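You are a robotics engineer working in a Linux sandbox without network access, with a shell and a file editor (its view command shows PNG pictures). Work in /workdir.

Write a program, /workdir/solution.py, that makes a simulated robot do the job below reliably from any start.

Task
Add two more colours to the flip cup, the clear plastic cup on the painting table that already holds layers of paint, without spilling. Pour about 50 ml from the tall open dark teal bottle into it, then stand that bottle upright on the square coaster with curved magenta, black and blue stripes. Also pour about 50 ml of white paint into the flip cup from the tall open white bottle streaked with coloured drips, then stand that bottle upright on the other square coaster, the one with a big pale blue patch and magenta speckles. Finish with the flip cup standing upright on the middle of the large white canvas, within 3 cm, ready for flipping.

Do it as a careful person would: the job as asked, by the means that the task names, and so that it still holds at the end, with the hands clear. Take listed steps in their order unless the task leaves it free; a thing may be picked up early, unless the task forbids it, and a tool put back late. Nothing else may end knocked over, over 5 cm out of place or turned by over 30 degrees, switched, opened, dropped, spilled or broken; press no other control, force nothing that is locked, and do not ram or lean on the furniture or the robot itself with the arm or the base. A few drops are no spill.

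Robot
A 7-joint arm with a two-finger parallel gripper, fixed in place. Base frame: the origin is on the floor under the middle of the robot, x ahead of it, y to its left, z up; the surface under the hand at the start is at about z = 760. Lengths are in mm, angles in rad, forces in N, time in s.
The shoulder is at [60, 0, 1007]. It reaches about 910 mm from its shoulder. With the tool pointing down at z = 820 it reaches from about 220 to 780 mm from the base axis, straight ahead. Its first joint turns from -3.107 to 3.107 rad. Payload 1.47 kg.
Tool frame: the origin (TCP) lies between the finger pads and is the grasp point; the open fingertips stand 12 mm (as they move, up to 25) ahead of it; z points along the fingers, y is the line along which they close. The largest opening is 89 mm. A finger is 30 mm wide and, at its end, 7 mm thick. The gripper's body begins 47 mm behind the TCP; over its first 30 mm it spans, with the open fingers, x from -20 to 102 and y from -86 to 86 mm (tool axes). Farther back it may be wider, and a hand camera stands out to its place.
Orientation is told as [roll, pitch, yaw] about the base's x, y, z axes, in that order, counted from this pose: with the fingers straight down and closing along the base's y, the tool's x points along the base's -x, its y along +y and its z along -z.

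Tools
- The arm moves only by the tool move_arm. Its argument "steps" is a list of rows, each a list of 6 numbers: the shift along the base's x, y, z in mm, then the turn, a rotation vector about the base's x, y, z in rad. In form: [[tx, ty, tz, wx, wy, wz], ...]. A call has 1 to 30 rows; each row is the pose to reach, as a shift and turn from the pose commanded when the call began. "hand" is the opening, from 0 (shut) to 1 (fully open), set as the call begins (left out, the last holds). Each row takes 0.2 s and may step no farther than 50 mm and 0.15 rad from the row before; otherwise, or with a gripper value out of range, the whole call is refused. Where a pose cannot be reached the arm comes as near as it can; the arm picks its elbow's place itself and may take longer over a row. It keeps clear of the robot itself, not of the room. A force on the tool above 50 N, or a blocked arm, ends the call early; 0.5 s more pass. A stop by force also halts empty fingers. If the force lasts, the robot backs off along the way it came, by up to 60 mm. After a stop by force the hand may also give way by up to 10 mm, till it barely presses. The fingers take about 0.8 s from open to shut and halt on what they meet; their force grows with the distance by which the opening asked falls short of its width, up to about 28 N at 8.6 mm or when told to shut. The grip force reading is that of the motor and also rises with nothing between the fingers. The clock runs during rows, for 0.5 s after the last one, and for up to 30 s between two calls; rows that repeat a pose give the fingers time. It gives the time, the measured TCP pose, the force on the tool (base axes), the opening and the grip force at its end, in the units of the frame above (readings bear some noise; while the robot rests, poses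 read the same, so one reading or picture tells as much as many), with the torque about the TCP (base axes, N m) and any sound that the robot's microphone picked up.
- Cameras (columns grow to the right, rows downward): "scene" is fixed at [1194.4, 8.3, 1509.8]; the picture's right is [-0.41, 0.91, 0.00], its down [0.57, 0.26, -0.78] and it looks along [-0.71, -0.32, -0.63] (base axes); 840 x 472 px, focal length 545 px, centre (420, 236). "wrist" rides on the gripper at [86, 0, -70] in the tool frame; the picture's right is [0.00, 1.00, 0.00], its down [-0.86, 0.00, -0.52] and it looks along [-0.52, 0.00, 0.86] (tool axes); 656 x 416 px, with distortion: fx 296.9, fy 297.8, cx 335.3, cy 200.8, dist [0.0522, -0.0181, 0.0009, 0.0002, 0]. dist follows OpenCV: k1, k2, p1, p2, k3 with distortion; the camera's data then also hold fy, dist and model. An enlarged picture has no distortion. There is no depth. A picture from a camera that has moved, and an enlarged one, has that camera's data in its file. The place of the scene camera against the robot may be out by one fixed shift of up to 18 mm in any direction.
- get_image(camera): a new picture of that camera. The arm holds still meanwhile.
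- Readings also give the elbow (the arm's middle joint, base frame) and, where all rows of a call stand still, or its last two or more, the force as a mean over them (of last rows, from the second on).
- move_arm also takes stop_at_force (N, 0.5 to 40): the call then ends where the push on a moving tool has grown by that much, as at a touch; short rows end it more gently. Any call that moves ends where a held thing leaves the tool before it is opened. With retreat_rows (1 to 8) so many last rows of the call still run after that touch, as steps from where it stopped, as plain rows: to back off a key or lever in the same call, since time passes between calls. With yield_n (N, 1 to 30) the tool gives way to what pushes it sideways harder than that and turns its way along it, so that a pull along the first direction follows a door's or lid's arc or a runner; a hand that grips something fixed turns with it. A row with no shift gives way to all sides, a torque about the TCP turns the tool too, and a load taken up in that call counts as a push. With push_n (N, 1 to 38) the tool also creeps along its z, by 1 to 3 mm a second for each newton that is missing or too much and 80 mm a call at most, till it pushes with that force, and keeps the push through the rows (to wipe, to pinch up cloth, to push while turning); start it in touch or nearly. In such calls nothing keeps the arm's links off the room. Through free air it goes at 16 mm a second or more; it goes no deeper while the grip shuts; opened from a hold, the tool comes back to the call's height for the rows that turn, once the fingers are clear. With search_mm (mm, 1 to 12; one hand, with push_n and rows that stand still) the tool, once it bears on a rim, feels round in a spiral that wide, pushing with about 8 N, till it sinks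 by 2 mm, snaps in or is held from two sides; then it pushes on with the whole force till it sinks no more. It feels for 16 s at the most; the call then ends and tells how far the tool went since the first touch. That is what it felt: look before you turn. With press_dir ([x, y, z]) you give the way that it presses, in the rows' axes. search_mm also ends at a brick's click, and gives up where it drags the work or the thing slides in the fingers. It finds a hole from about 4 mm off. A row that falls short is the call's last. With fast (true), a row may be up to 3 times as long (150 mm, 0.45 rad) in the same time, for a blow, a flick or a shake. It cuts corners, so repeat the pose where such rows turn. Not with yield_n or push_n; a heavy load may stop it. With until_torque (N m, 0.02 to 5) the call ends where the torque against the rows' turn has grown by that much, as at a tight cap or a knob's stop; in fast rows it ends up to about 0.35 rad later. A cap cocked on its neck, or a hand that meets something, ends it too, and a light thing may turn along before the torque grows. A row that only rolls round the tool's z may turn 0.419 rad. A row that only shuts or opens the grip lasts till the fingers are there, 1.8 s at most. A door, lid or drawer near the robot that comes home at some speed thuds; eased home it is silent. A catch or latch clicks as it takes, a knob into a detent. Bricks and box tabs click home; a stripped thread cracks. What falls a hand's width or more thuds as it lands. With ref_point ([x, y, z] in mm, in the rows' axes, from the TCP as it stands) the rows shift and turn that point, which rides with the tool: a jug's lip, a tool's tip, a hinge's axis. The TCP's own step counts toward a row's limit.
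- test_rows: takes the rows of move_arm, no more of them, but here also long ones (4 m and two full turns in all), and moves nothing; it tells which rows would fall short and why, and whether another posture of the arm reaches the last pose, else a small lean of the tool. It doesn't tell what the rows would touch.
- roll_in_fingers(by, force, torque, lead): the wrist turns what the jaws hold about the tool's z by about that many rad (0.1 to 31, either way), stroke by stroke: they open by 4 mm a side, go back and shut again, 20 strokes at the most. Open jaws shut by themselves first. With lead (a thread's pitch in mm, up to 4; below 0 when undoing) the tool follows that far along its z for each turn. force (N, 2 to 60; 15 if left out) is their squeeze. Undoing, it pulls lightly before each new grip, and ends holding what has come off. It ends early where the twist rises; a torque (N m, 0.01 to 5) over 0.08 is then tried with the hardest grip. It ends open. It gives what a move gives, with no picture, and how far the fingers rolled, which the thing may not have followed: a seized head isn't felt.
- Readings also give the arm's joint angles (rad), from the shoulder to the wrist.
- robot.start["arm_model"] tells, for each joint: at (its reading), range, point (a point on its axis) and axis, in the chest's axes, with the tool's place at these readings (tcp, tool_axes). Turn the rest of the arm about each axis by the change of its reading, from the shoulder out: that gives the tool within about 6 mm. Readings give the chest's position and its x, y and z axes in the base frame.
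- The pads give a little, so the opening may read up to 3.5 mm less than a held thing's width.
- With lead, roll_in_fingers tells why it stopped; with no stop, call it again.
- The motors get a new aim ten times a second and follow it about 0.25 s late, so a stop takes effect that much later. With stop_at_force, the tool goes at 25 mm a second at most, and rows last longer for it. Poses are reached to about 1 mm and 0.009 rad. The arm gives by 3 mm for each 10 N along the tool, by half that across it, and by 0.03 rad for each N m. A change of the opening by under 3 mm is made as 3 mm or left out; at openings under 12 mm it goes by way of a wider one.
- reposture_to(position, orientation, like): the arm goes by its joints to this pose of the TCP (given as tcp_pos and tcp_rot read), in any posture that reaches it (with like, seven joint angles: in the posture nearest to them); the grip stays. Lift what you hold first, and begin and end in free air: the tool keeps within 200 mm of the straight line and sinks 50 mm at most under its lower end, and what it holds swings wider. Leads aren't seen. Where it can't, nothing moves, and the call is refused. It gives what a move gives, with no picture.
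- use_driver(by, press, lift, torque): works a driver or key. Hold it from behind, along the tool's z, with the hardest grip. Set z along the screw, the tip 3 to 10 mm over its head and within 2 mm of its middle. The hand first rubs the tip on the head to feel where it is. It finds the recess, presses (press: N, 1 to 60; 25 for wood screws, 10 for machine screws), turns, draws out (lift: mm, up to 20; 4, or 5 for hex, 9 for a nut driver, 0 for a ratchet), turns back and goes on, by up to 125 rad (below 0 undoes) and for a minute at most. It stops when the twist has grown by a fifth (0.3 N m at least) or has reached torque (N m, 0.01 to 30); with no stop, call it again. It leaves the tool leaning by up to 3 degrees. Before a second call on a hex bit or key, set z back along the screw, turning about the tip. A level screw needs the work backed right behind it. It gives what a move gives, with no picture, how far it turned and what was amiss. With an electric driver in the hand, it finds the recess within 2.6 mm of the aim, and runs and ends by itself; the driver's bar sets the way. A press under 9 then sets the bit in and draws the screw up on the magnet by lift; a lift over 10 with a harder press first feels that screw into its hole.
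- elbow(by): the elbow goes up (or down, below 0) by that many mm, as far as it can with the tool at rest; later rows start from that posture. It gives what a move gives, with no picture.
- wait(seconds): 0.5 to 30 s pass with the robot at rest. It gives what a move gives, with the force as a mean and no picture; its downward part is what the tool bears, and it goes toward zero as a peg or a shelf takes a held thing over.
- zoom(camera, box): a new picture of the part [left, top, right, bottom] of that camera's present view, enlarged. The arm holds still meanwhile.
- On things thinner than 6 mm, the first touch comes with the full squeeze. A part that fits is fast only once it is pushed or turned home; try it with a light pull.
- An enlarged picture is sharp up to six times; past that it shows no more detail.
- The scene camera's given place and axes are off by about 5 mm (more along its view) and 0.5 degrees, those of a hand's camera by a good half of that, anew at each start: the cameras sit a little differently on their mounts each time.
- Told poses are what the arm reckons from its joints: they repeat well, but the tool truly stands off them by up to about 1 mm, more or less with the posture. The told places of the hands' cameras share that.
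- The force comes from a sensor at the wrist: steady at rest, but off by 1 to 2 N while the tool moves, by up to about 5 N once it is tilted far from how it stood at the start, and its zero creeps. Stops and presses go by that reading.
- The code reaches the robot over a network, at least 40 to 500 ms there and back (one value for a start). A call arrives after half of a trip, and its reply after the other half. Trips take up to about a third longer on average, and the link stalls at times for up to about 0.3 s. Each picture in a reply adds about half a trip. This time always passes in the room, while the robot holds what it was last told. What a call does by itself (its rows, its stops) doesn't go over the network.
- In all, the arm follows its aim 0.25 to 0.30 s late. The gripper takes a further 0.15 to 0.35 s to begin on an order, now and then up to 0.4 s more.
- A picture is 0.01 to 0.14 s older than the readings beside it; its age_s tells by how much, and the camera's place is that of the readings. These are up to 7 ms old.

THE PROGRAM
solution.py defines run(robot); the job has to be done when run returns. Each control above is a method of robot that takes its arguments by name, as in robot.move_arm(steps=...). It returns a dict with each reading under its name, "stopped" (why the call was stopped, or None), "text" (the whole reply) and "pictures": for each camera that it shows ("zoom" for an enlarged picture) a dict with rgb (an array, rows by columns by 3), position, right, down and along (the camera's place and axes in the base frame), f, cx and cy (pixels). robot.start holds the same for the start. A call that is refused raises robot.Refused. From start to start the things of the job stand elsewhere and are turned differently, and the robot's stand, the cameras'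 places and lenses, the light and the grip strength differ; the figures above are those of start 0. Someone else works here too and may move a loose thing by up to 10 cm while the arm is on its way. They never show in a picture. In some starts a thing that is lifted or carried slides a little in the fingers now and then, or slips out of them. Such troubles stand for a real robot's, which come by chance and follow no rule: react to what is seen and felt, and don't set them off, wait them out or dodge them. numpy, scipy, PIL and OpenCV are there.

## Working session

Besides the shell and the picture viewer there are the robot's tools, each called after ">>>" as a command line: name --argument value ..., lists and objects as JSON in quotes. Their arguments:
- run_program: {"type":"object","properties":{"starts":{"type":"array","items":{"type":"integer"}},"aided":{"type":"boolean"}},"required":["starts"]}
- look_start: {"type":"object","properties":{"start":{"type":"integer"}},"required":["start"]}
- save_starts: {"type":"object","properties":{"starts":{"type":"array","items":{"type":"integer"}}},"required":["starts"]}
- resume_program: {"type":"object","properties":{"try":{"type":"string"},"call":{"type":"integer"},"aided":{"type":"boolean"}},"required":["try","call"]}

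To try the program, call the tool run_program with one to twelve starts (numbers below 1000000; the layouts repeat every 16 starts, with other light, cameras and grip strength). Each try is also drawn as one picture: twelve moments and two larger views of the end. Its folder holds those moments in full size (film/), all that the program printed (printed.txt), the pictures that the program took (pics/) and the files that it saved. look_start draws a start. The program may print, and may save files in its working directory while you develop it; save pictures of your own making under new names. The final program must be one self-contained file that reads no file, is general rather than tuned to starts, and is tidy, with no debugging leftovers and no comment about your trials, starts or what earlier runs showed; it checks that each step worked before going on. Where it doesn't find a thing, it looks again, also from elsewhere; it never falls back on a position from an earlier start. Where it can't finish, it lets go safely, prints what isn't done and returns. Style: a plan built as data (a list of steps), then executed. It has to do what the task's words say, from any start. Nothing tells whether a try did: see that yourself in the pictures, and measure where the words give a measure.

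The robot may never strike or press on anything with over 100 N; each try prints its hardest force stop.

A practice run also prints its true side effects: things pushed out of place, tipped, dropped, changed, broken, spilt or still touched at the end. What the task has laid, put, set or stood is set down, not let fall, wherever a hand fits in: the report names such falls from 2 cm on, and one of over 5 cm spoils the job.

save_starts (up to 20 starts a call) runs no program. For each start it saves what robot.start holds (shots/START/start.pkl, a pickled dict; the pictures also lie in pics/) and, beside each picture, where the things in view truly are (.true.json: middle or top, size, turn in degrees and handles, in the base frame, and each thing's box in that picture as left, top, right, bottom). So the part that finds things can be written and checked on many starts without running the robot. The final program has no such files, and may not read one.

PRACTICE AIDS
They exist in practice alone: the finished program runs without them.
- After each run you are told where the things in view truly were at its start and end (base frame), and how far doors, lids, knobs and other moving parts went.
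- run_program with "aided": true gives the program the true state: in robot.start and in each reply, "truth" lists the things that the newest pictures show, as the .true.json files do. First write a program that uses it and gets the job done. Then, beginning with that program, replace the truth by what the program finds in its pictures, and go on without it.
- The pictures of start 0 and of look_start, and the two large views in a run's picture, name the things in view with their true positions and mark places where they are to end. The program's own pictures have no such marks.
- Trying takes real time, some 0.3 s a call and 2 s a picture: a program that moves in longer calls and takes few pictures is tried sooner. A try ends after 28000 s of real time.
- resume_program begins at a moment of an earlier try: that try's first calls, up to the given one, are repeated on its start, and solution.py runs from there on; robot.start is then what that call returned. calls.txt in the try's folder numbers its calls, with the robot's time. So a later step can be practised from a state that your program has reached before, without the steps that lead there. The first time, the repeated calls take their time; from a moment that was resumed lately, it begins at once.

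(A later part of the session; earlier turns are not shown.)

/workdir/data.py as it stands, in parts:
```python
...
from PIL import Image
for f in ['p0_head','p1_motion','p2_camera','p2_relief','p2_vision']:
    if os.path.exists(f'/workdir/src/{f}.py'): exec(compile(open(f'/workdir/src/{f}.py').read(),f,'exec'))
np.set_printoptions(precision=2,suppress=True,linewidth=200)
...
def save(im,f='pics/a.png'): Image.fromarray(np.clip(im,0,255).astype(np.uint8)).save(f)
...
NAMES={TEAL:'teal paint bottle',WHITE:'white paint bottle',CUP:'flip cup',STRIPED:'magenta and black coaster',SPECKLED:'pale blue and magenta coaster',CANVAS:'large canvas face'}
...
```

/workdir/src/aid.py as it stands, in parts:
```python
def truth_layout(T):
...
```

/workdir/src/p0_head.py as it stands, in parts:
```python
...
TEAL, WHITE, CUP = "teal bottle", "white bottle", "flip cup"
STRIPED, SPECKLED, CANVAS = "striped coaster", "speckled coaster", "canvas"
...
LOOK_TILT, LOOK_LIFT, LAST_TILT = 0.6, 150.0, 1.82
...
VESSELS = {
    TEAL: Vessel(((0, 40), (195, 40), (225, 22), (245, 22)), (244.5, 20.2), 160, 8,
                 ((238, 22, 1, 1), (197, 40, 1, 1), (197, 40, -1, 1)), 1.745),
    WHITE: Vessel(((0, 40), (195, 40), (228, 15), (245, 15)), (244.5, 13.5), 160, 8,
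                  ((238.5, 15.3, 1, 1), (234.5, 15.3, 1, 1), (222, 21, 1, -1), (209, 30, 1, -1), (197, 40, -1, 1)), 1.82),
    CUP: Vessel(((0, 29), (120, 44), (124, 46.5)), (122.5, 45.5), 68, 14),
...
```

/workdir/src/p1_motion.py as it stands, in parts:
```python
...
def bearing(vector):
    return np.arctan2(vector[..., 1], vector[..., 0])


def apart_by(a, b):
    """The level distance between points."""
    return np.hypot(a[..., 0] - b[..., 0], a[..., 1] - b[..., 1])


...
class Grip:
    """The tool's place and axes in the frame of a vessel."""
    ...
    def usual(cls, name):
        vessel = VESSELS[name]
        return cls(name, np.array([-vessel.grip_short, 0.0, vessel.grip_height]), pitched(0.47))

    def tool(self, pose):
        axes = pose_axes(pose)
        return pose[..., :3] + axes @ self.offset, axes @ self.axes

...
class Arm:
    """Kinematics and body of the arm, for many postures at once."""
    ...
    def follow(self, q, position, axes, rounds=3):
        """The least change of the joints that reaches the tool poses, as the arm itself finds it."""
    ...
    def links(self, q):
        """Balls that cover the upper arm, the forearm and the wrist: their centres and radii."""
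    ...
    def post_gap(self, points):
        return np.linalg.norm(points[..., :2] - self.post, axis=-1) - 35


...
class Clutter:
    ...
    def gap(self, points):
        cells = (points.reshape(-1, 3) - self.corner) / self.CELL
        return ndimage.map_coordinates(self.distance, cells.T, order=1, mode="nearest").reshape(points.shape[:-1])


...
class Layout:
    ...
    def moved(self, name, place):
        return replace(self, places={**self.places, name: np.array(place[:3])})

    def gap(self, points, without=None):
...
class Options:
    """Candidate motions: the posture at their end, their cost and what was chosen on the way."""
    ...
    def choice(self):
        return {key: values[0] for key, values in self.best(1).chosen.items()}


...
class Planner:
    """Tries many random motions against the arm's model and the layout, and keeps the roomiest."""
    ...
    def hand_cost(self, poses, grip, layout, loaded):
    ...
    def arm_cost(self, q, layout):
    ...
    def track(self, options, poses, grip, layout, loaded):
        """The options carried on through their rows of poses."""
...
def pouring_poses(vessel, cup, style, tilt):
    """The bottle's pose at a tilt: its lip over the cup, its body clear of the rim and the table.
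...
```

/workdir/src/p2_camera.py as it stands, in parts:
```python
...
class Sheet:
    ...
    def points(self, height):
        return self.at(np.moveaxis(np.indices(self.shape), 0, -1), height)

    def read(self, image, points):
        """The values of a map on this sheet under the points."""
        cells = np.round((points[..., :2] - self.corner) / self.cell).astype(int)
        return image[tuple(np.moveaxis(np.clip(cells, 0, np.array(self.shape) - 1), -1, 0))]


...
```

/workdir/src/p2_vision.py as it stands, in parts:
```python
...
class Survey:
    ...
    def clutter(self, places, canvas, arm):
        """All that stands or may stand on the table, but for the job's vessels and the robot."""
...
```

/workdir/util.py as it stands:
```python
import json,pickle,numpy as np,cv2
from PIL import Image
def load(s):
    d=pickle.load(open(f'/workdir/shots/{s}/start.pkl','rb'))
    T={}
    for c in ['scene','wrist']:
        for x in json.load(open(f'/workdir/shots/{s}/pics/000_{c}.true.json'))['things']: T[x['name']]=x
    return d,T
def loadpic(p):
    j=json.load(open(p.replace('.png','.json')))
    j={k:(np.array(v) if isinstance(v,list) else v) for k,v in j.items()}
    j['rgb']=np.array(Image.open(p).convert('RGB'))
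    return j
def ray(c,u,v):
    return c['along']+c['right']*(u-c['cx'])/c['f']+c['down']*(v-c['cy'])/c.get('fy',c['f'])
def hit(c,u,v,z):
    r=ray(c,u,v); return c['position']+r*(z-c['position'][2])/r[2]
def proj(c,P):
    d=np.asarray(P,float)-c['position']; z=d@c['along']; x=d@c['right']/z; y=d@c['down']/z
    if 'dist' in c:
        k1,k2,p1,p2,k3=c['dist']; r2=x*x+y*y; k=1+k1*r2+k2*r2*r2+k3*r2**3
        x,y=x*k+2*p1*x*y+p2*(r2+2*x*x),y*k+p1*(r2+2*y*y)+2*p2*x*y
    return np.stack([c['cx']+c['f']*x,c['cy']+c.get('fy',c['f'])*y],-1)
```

View /workdir/pics/a.png

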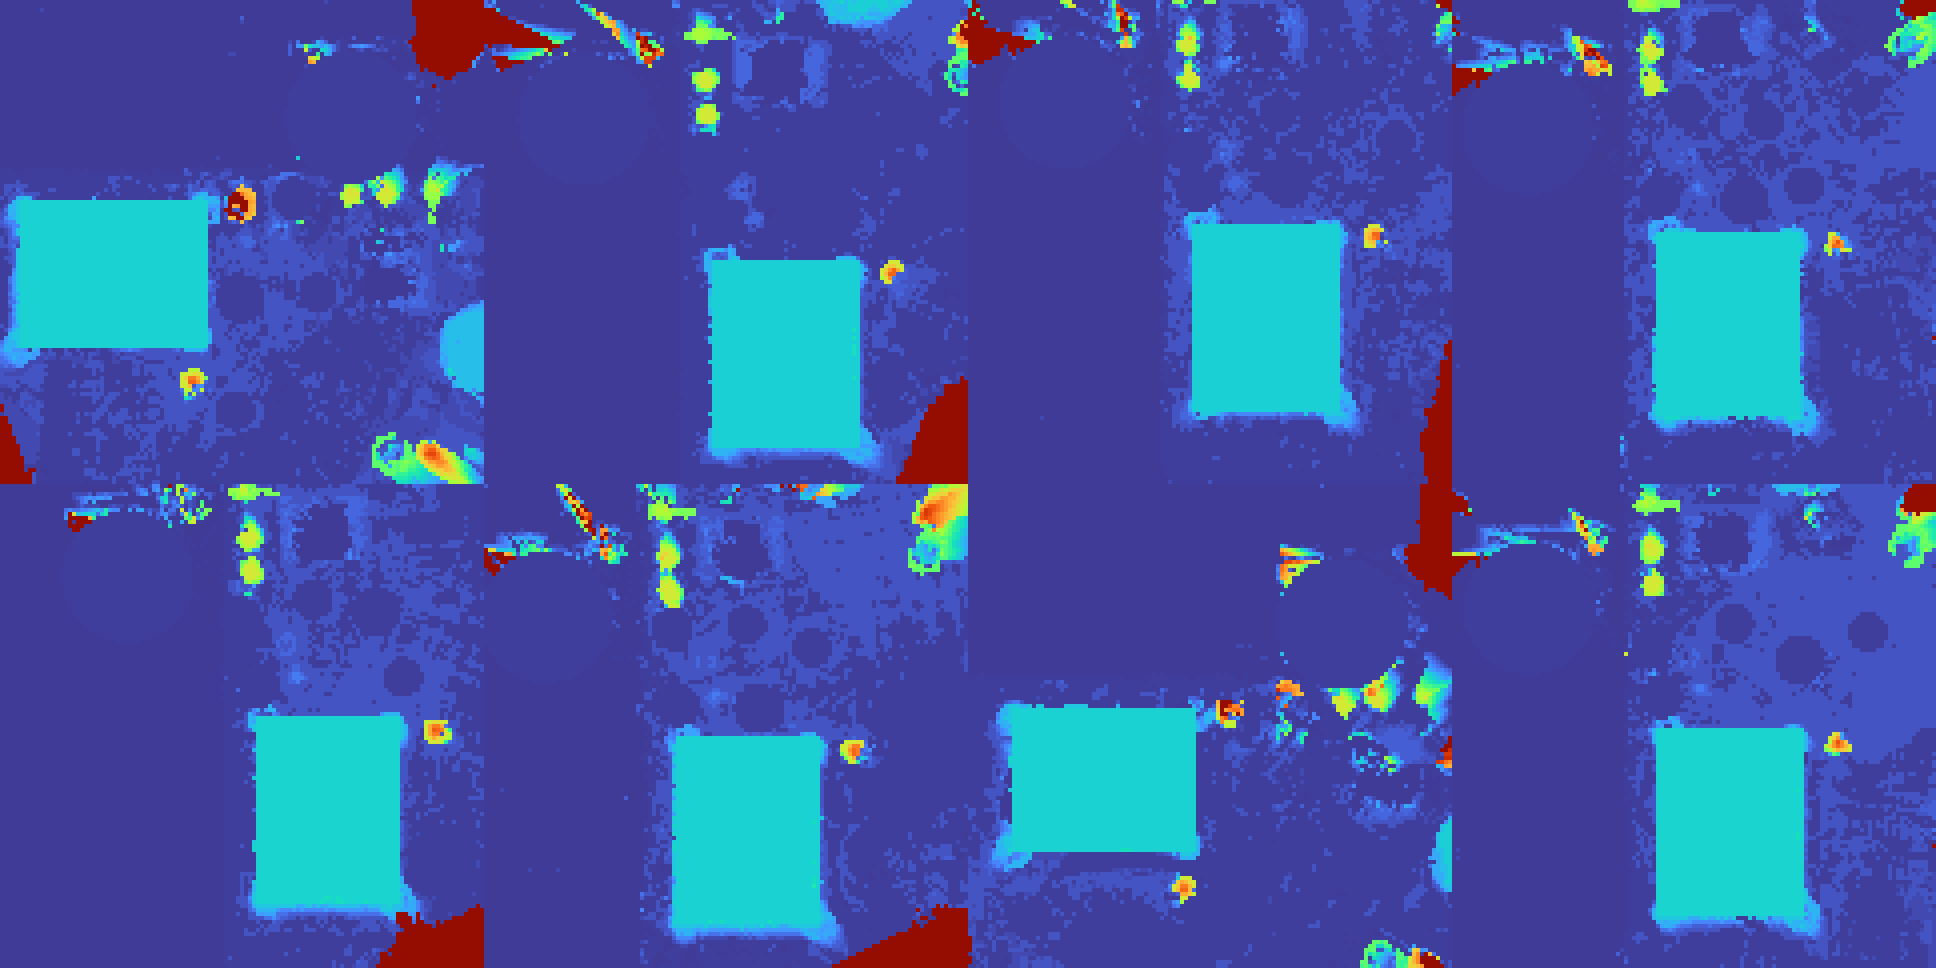

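```bash
cd /workdir; cat > ed.py <<'EOF'
def edit(p):
    global s,path
    path='/workdir/src/'+p+'.py'; s=open(path).read()
def sub(a,b,cnt=1):
    global s
    assert s.count(a)>=1,a
    s=s.replace(a,b,cnt); open(path,'w').write(s)
def between(a,b): i=s.index(a); return s[i:s.index(b,i)]
EOF
python - <<'EOF'
exec(open('/workdir/ed.py').read())
edit('p1_motion')
sub('''        return np.linalg.norm(points[..., :2] - self.post, axis=-1) - 35''','''        """Distance from the post and from a wall behind it, which keeps the arm from winding round it."""
        return np.hypot(np.maximum(0, points[..., 0] - self.post[0]), points[..., 1] - self.post[1]) - 35''')
EOF
cat > t16.py <<'EOF'
exec(open('data.py').read()); exec(open('src/aid.py').read())
from util import load
import sys
def truthall(k):
    st,T=load(k)
    for f in glob.glob(f'runs/011_start{k+16}/truth.json'): T.update(json.load(open(f)))
    for f in glob.glob(f'runs/010_start{k}/log.json'):
        for l in json.load(open(f))[::-1]: T.update({NAMES[a]:b for a,b in l['truth'].items() if l['tag']=='survey'})
    return st,T
if __name__=='__main__':
  for k in range(16):
    st,T=truthall(k)
    try: L=truth_layout(T)
    except KeyError as e: print(k,'missing',e); continue
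    arm=Arm(st); pl=Planner(arm); out=[]; cup=L.places[CUP]; outward=bearing(cup-arm.shoulder)
    for n,s in [(TEAL,STRIPED),(WHITE,SPECKLED)]:
        g=Grip.usual(n); count=3000; rng=pl.rng
        style = np.column_stack([outward + rng.uniform(-2.6, 2.6, count), rng.choice((-1, 1), count) * rng.uniform(0.8, 2.1, count), rng.choice((LOOK_LIFT, 275.0), count), rng.choice((45.0, 110.0), count)])
        poses = pouring_poses(VESSELS[n], cup, style[:, None], np.linspace(0, LAST_TILT, 13))
        q = (outward, 0.3, 0, 1.4, 0, 0.6, 0) + (style[:, :1] - outward) * (0, 0, 0, 0, -0.3, 0, 0.8)
        q, reached = arm.follow(q, *g.tool(poses[:, 0]), 20)
        hand=np.isfinite(sum(pl.hand_cost(poses[:,j],g,L,True) for j in range(13)))
        c=pl.track(Options(q, poses[:, 0], np.where(reached,0.,np.inf)), poses, g, L, True).cost; ok=np.isfinite(c); w=np.abs(style[:,1]); mid=(w>1.15)&(w<1.75)
        out.append(f'{n[:5]} hand {hand.sum()}/{(hand&mid).sum()} ok {ok.sum()}/{(ok&mid).sum()} best {c.min():.1f}/{c[mid].min():.1f}'); L=L.moved(n,L.places[s])
    print(k,'r %.0f b %.0f'%(apart_by(cup,arm.shoulder),np.degrees(outward)),*out,flush=True)
EOF
python t16.py
```

```text
0 r 532 b -32 teal  hand 1527/848 ok 314/155 best 2.4/2.4 white hand 1134/595 ok 248/125 best 2.5/2.5
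1 r 664 b 71 teal  hand 1897/1053 ok 214/82 best 2.4/2.4 white hand 829/486 ok 59/31 best 4.4/4.4
2 r 590 b 70 teal  hand 1511/833 ok 217/114 best 2.4/2.4 white hand 978/563 ok 177/105 best 2.5/2.5
3 r 569 b 72 teal  hand 1360/737 ok 150/72 best 2.7/2.7 white hand 1322/737 ok 294/167 best 2.5/2.5
4 r 627 b 82 teal  hand 2434/1366 ok 313/136 best 2.5/2.6 white hand 1229/742 ok 2/0 best 8.0/inf
5 r 541 b 88 teal  hand 1934/1107 ok 116/47 best 2.8/2.9 white hand 1111/683 ok 0/0 best inf/inf
6 r 552 b 74 teal  hand 1685/929 ok 254/126 best 2.6/2.8 white hand 1102/661 ok 166/102 best 2.6/2.6
7 r 579 b 66 teal  hand 1240/639 ok 129/57 best 2.8/3.4 white hand 1353/768 ok 242/136 best 2.5/2.5
8 r 560 b -11 teal  hand 2434/1366 ok 677/385 best 2.3/2.3 white hand 1317/791 ok 192/120 best 2.6/2.6
9 r 655 b 74 teal  hand 1946/1056 ok 290/117 best 2.4/2.4 white hand 1559/891 ok 123/25 best 3.1/6.1
10 r 548 b 75 teal  hand 1350/709 ok 162/71 best 2.8/3.2 white hand 951/579 ok 229/143 best 2.5/2.5
11 r 687 b 79 teal  hand 2135/1200 ok 231/96 best 2.5/2.6 white hand 1189/650 ok 37/0 best 5.5/inf
12 r 546 b 75 teal  hand 1753/980 ok 291/151 best 2.6/2.6 white hand 1129/663 ok 117/72 best 2.6/2.6
13 r 668 b 73 teal  hand 1821/964 ok 227/86 best 2.5/2.5 white hand 689/362 ok 27/16 best 7.1/7.6
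14 r 682 b 71 teal  hand 1689/908 ok 219/78 best 2.5/2.5 white hand 659/354 ok 81/50 best 3.3/3.3
15 r 570 b 72 teal  hand 1504/826 ok 227/114 best 2.5/2.6 white hand 834/509 ok 104/62 best 2.7/2.7
```

```bash
cd /workdir; cat > t17.py <<'EOF'
exec(open('t16.py').read().split("if __name__")[0])
ims=[]
for k in (4,5,11,13):
    st,T=truthall(k); L=truth_layout(T); arm=Arm(st); pl=Planner(arm); cup=L.places[CUP]; outward=bearing(cup-arm.shoulder); L=L.moved(TEAL,L.places[STRIPED]); n=WHITE
    H=L.clutter.heights; corner=L.clutter.corner[:2]
    im=cv2.resize(cv2.applyColorMap(np.clip((H+20)*255/330,0,255).astype(np.uint8),cv2.COLORMAP_TURBO)[...,::-1],None,fx=4,fy=4,interpolation=cv2.INTER_NEAREST).copy()
    for m,p in {**L.places,'sh':arm.shoulder,'post':arm.post}.items(): u=((p[:2]-corner)/10*4+2)[::-1].astype(int); cv2.circle(im,tuple(u.tolist()),16,(255,255,255)); cv2.putText(im,m[:5],tuple(u.tolist()),0,.4,(255,255,255))
    top=cv2.resize(im[100:600,370:870],(480,480))
    g=Grip.usual(n); count=6000; rng=pl.rng
    style = np.column_stack([outward + rng.uniform(-3.1, 3.1, count), rng.choice((-1, 1), count) * rng.uniform(0.6, 2.2, count), rng.choice((LOOK_LIFT, 275.0), count), rng.choice((45.0, 110.0), count)])
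    poses = pouring_poses(VESSELS[n], cup, style[:, None], np.linspace(0, LAST_TILT, 13))
    q = (outward, 0.3, 0, 1.4, 0, 0.6, 0) + (style[:, :1] - outward) * (0, 0, 0, 0, -0.3, 0, 0.8)
    q, reached = arm.follow(q, *g.tool(poses[:, 0]), 20)
    hand=np.isfinite(sum(pl.hand_cost(poses[:,j],g,L,True) for j in range(13)))
    why=np.where(reached,0,1)
    for j in range(13):
        new,r=arm.follow(q,*g.tool(poses[:,j])); jump=np.abs(new-q).max(1); q=new; c,rad=arm.links(q)
        for code,bad in ((1,~r),(2,jump>.45),(3,(L.gap(c)-rad).min(1)<6),(4,(arm.post_gap(c)-rad).min(1)<6),(5,~np.isfinite(pl.arm_cost(q,L)))): why=np.where((why==0)&bad,code,why)
    cols=[(0,200,0),(150,150,150),(0,0,255),(255,0,0),(255,0,255),(255,160,0)]; p=np.full((480,480,3),255,np.uint8)
    for s_,h,w in zip(style,hand,why):
        if h: cv2.circle(p,(int(240+(s_[0]-outward)*76),int(240-s_[1]*100)),2,cols[w],-1)
    for v in range(-3,4): cv2.line(p,(240+76*v,0),(240+76*v,480),(220,220,220))
    for v in (-1.57,1.57): cv2.line(p,(0,int(240-v*100)),(480,int(240-v*100)),(0,0,0))
    ims.append(np.vstack([top,p]))
save(np.hstack(ims))
EOF
python t17.py
```

```text
(no output)
```

View /workdir/pics/a.png

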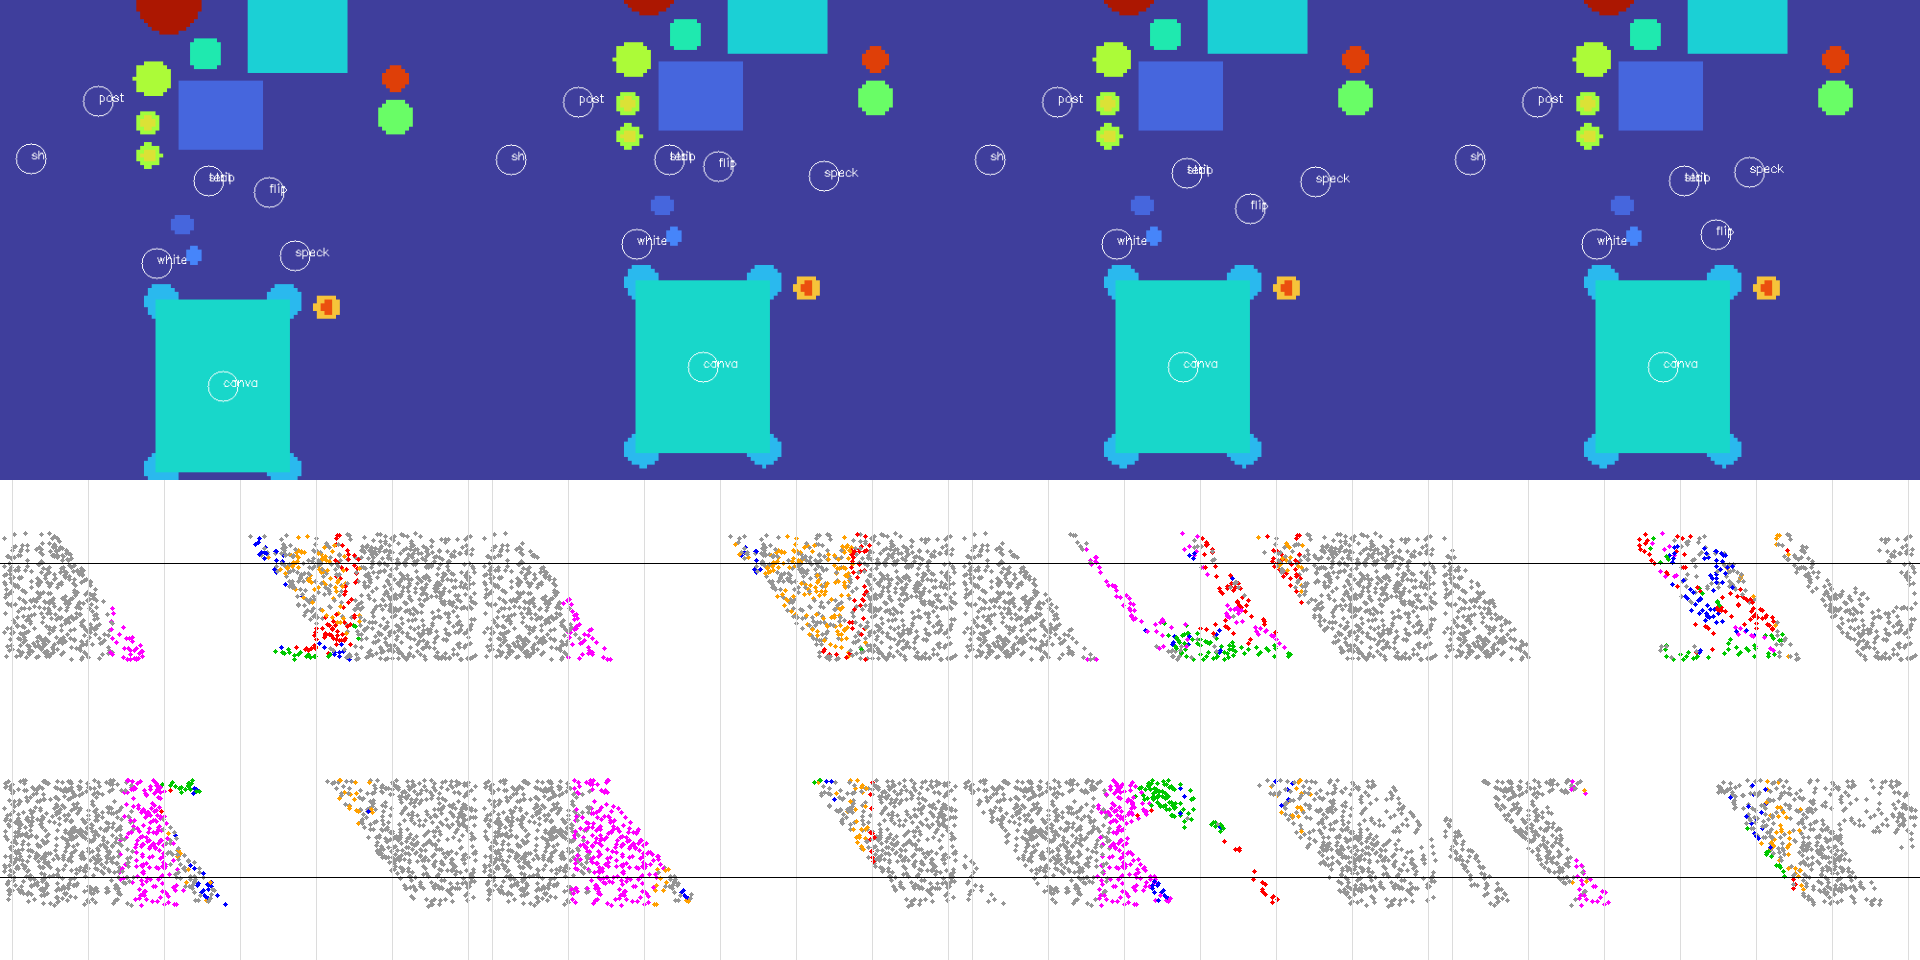

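```bash
cd /workdir; cat > t17.py <<'EOF'
exec(open('t16.py').read().split("if __name__")[0])
for k in (4,5,11,13,9,1):
    st,T=truthall(k); L=truth_layout(T); arm=Arm(st); pl=Planner(arm); cup=L.places[CUP]; outward=bearing(cup-arm.shoulder); L=L.moved(TEAL,L.places[STRIPED]); n=WHITE
    g=Grip.usual(n); count=20000; rng=pl.rng
    style = np.column_stack([outward + rng.uniform(-2.2, 2.2, count), rng.choice((-1, 1), count) * rng.uniform(1.25, 1.75, count), rng.choice((LOOK_LIFT, 275.0), count), rng.choice((45.0, 110.0), count)])
    poses = pouring_poses(VESSELS[n], cup, style[:, None], np.linspace(0, LAST_TILT, 13))
    hand=np.isfinite(sum(pl.hand_cost(poses[:,j],g,L,True) for j in range(13))); style,poses=style[hand],poses[hand]
    q=rng.uniform((-0.9, -0.3, -1.2, 0.9, -3, -1.5, -3), (0.9, 0.8, 1.2, 2.0, 3, 2.4, 3),(len(style),7)); q[:,0]+=outward
    q, reached = arm.follow(q, *g.tool(poses[:, 0]), 25)
    c=pl.track(Options(q, poses[:, 0], np.where(reached,0.,np.inf)), poses, g, L, True).cost
    print(k,len(style),np.isfinite(c).sum()); seen=set()
    for i in np.argsort(c)[:np.isfinite(c).sum()]:
        key=(np.sign(style[i,1]),np.sign(q[i,5]),np.sign(style[i,0]-outward),abs(q[i,2])>1.5)
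        if key not in seen: seen.add(key); print('   ',c[i].round(1),style[i]-(outward,0,0,0),q[i])
EOF
python t17.py
```

```text
4 8736 8
    9.3 [  0.6   1.6 275.  110. ] [ 0.66  0.94  1.61  0.76  2.52 -1.05  2.64]
    11.1 [ -0.91  -1.28 150.   110.  ] [ 1.66  1.01  0.6   0.7   1.54 -1.49 -1.57]
    13.8 [  0.8   1.5 150.  110. ] [ 1.34  0.83 -0.65  1.07 -1.54 -1.39  1.44]
5 7930 1
    11.3 [  0.69   1.5  275.   110.  ] [ 0.28  0.82  1.7   1.27  2.87 -0.91  2.51]
11 8504 40
    9.2 [ -1.06   1.3  150.   110.  ] [ 0.97  0.6   1.01  1.54 -1.6   1.57  1.88]
    9.6 [  0.4   -1.27 275.   110.  ] [ 2.04  0.07 -0.7   1.78  1.08  0.47 -1.2 ]
13 5461 99
    4.4 [  0.42   1.25 150.   110.  ] [ 0.78  0.49  0.17  1.5  -1.91 -0.66  1.5 ]
    5.5 [ -0.04   1.53 150.   110.  ] [ 0.72  0.23  0.39  1.8  -2.06 -0.08  1.93]
    5.9 [  0.11   1.31 275.   110.  ] [-0.18  0.74  1.71  1.82 -1.32  0.46  0.66]
    7.5 [ -0.19   1.6  150.   110.  ] [ 0.72  0.17  0.45  1.91 -1.8   0.11  1.77]
    7.8 [  1.19  -1.33 150.   110.  ] [ 0.03  1.18  1.59  1.57 -0.21  0.95 -1.18]
    8.1 [  1.27  -1.41 275.   110.  ] [ 0.85  0.52  0.11  1.06  1.05  1.6  -1.6 ]
    9.0 [  0.19   1.33 150.   110.  ] [ 1.04  0.16  0.26  1.91  1.65  0.13 -1.77]
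9 13335 393
    3.4 [ -0.94   1.36 275.   110.  ] [ 0.96  0.21  0.72  1.56 -1.27  1.3   1.6 ]
    4.0 [  0.17  -1.34 275.   110.  ] [ 0.34  0.57  1.58  1.42  2.03 -0.7  -2.55]
    4.2 [  0.32  -1.29 275.   110.  ] [ 1.12  0.27 -0.06  1.33 -2.31 -0.69  2.18]
    4.7 [  0.38   1.29 150.   110.  ] [ 0.6   0.43  0.41  1.62 -1.95 -0.55  1.49]
    5.2 [ -0.01  -1.26 150.   110.  ] [ 0.86  0.17  0.71  2.1   0.99 -0.35 -0.94]
    5.9 [  0.07  -1.32 275.   110.  ] [ 0.78 -0.05  0.57  2.01  0.29  0.08 -0.27]
    7.1 [  1.33  -1.41 275.    45.  ] [ 0.28  1.21  1.85  1.1  -0.39  1.41 -1.02]
    7.9 [ -0.32  -1.25 275.   110.  ] [ 1.56  0.01 -0.18  1.84 -1.03  0.43  1.18]
    8.4 [  0.59   1.26 150.   110.  ] [-0.09  1.29  1.66  1.88 -1.12  0.48 -0.17]
    10.0 [ -0.68   1.27 275.    45.  ] [ 0.08  0.31  1.61  1.76 -1.44  1.11  1.52]
    14.4 [ -0.33  -1.39 275.   110.  ] [-0.4  -0.11  1.73  1.84 -0.86  0.36  1.09]
    14.8 [  0.68   1.48 150.    45.  ] [-1.81 -0.88  2.26  1.1  -1.37 -1.36  1.51]
1 6502 223
    3.2 [  0.2    1.39 275.   110.  ] [ 1.17  0.36 -0.28  1.19 -2.28 -0.71  2.26]
    4.0 [ -0.13   1.64 150.   110.  ] [ 0.88  0.17  0.21  1.87 -1.89  0.01  1.85]
    4.1 [ -0.15   1.67 150.   110.  ] [ 1.23  0.17 -0.16  1.87 -1.88 -0.02  1.9 ]
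    5.0 [  0.21   1.36 150.   110.  ] [ 0.31  0.25  1.03  1.92  1.53  0.01 -1.77]
    5.5 [  0.05   1.52 275.   110.  ] [-0.22  0.7   1.71  1.82 -1.38  0.48  0.78]
    6.0 [  1.16  -1.31 275.   110.  ] [ 1.3   0.44 -0.62  1.25  1.35  1.65 -1.66]
    6.1 [  1.18  -1.3  275.    45.  ] [ 0.07  1.04  1.69  1.31 -0.17  1.14 -1.04]
```

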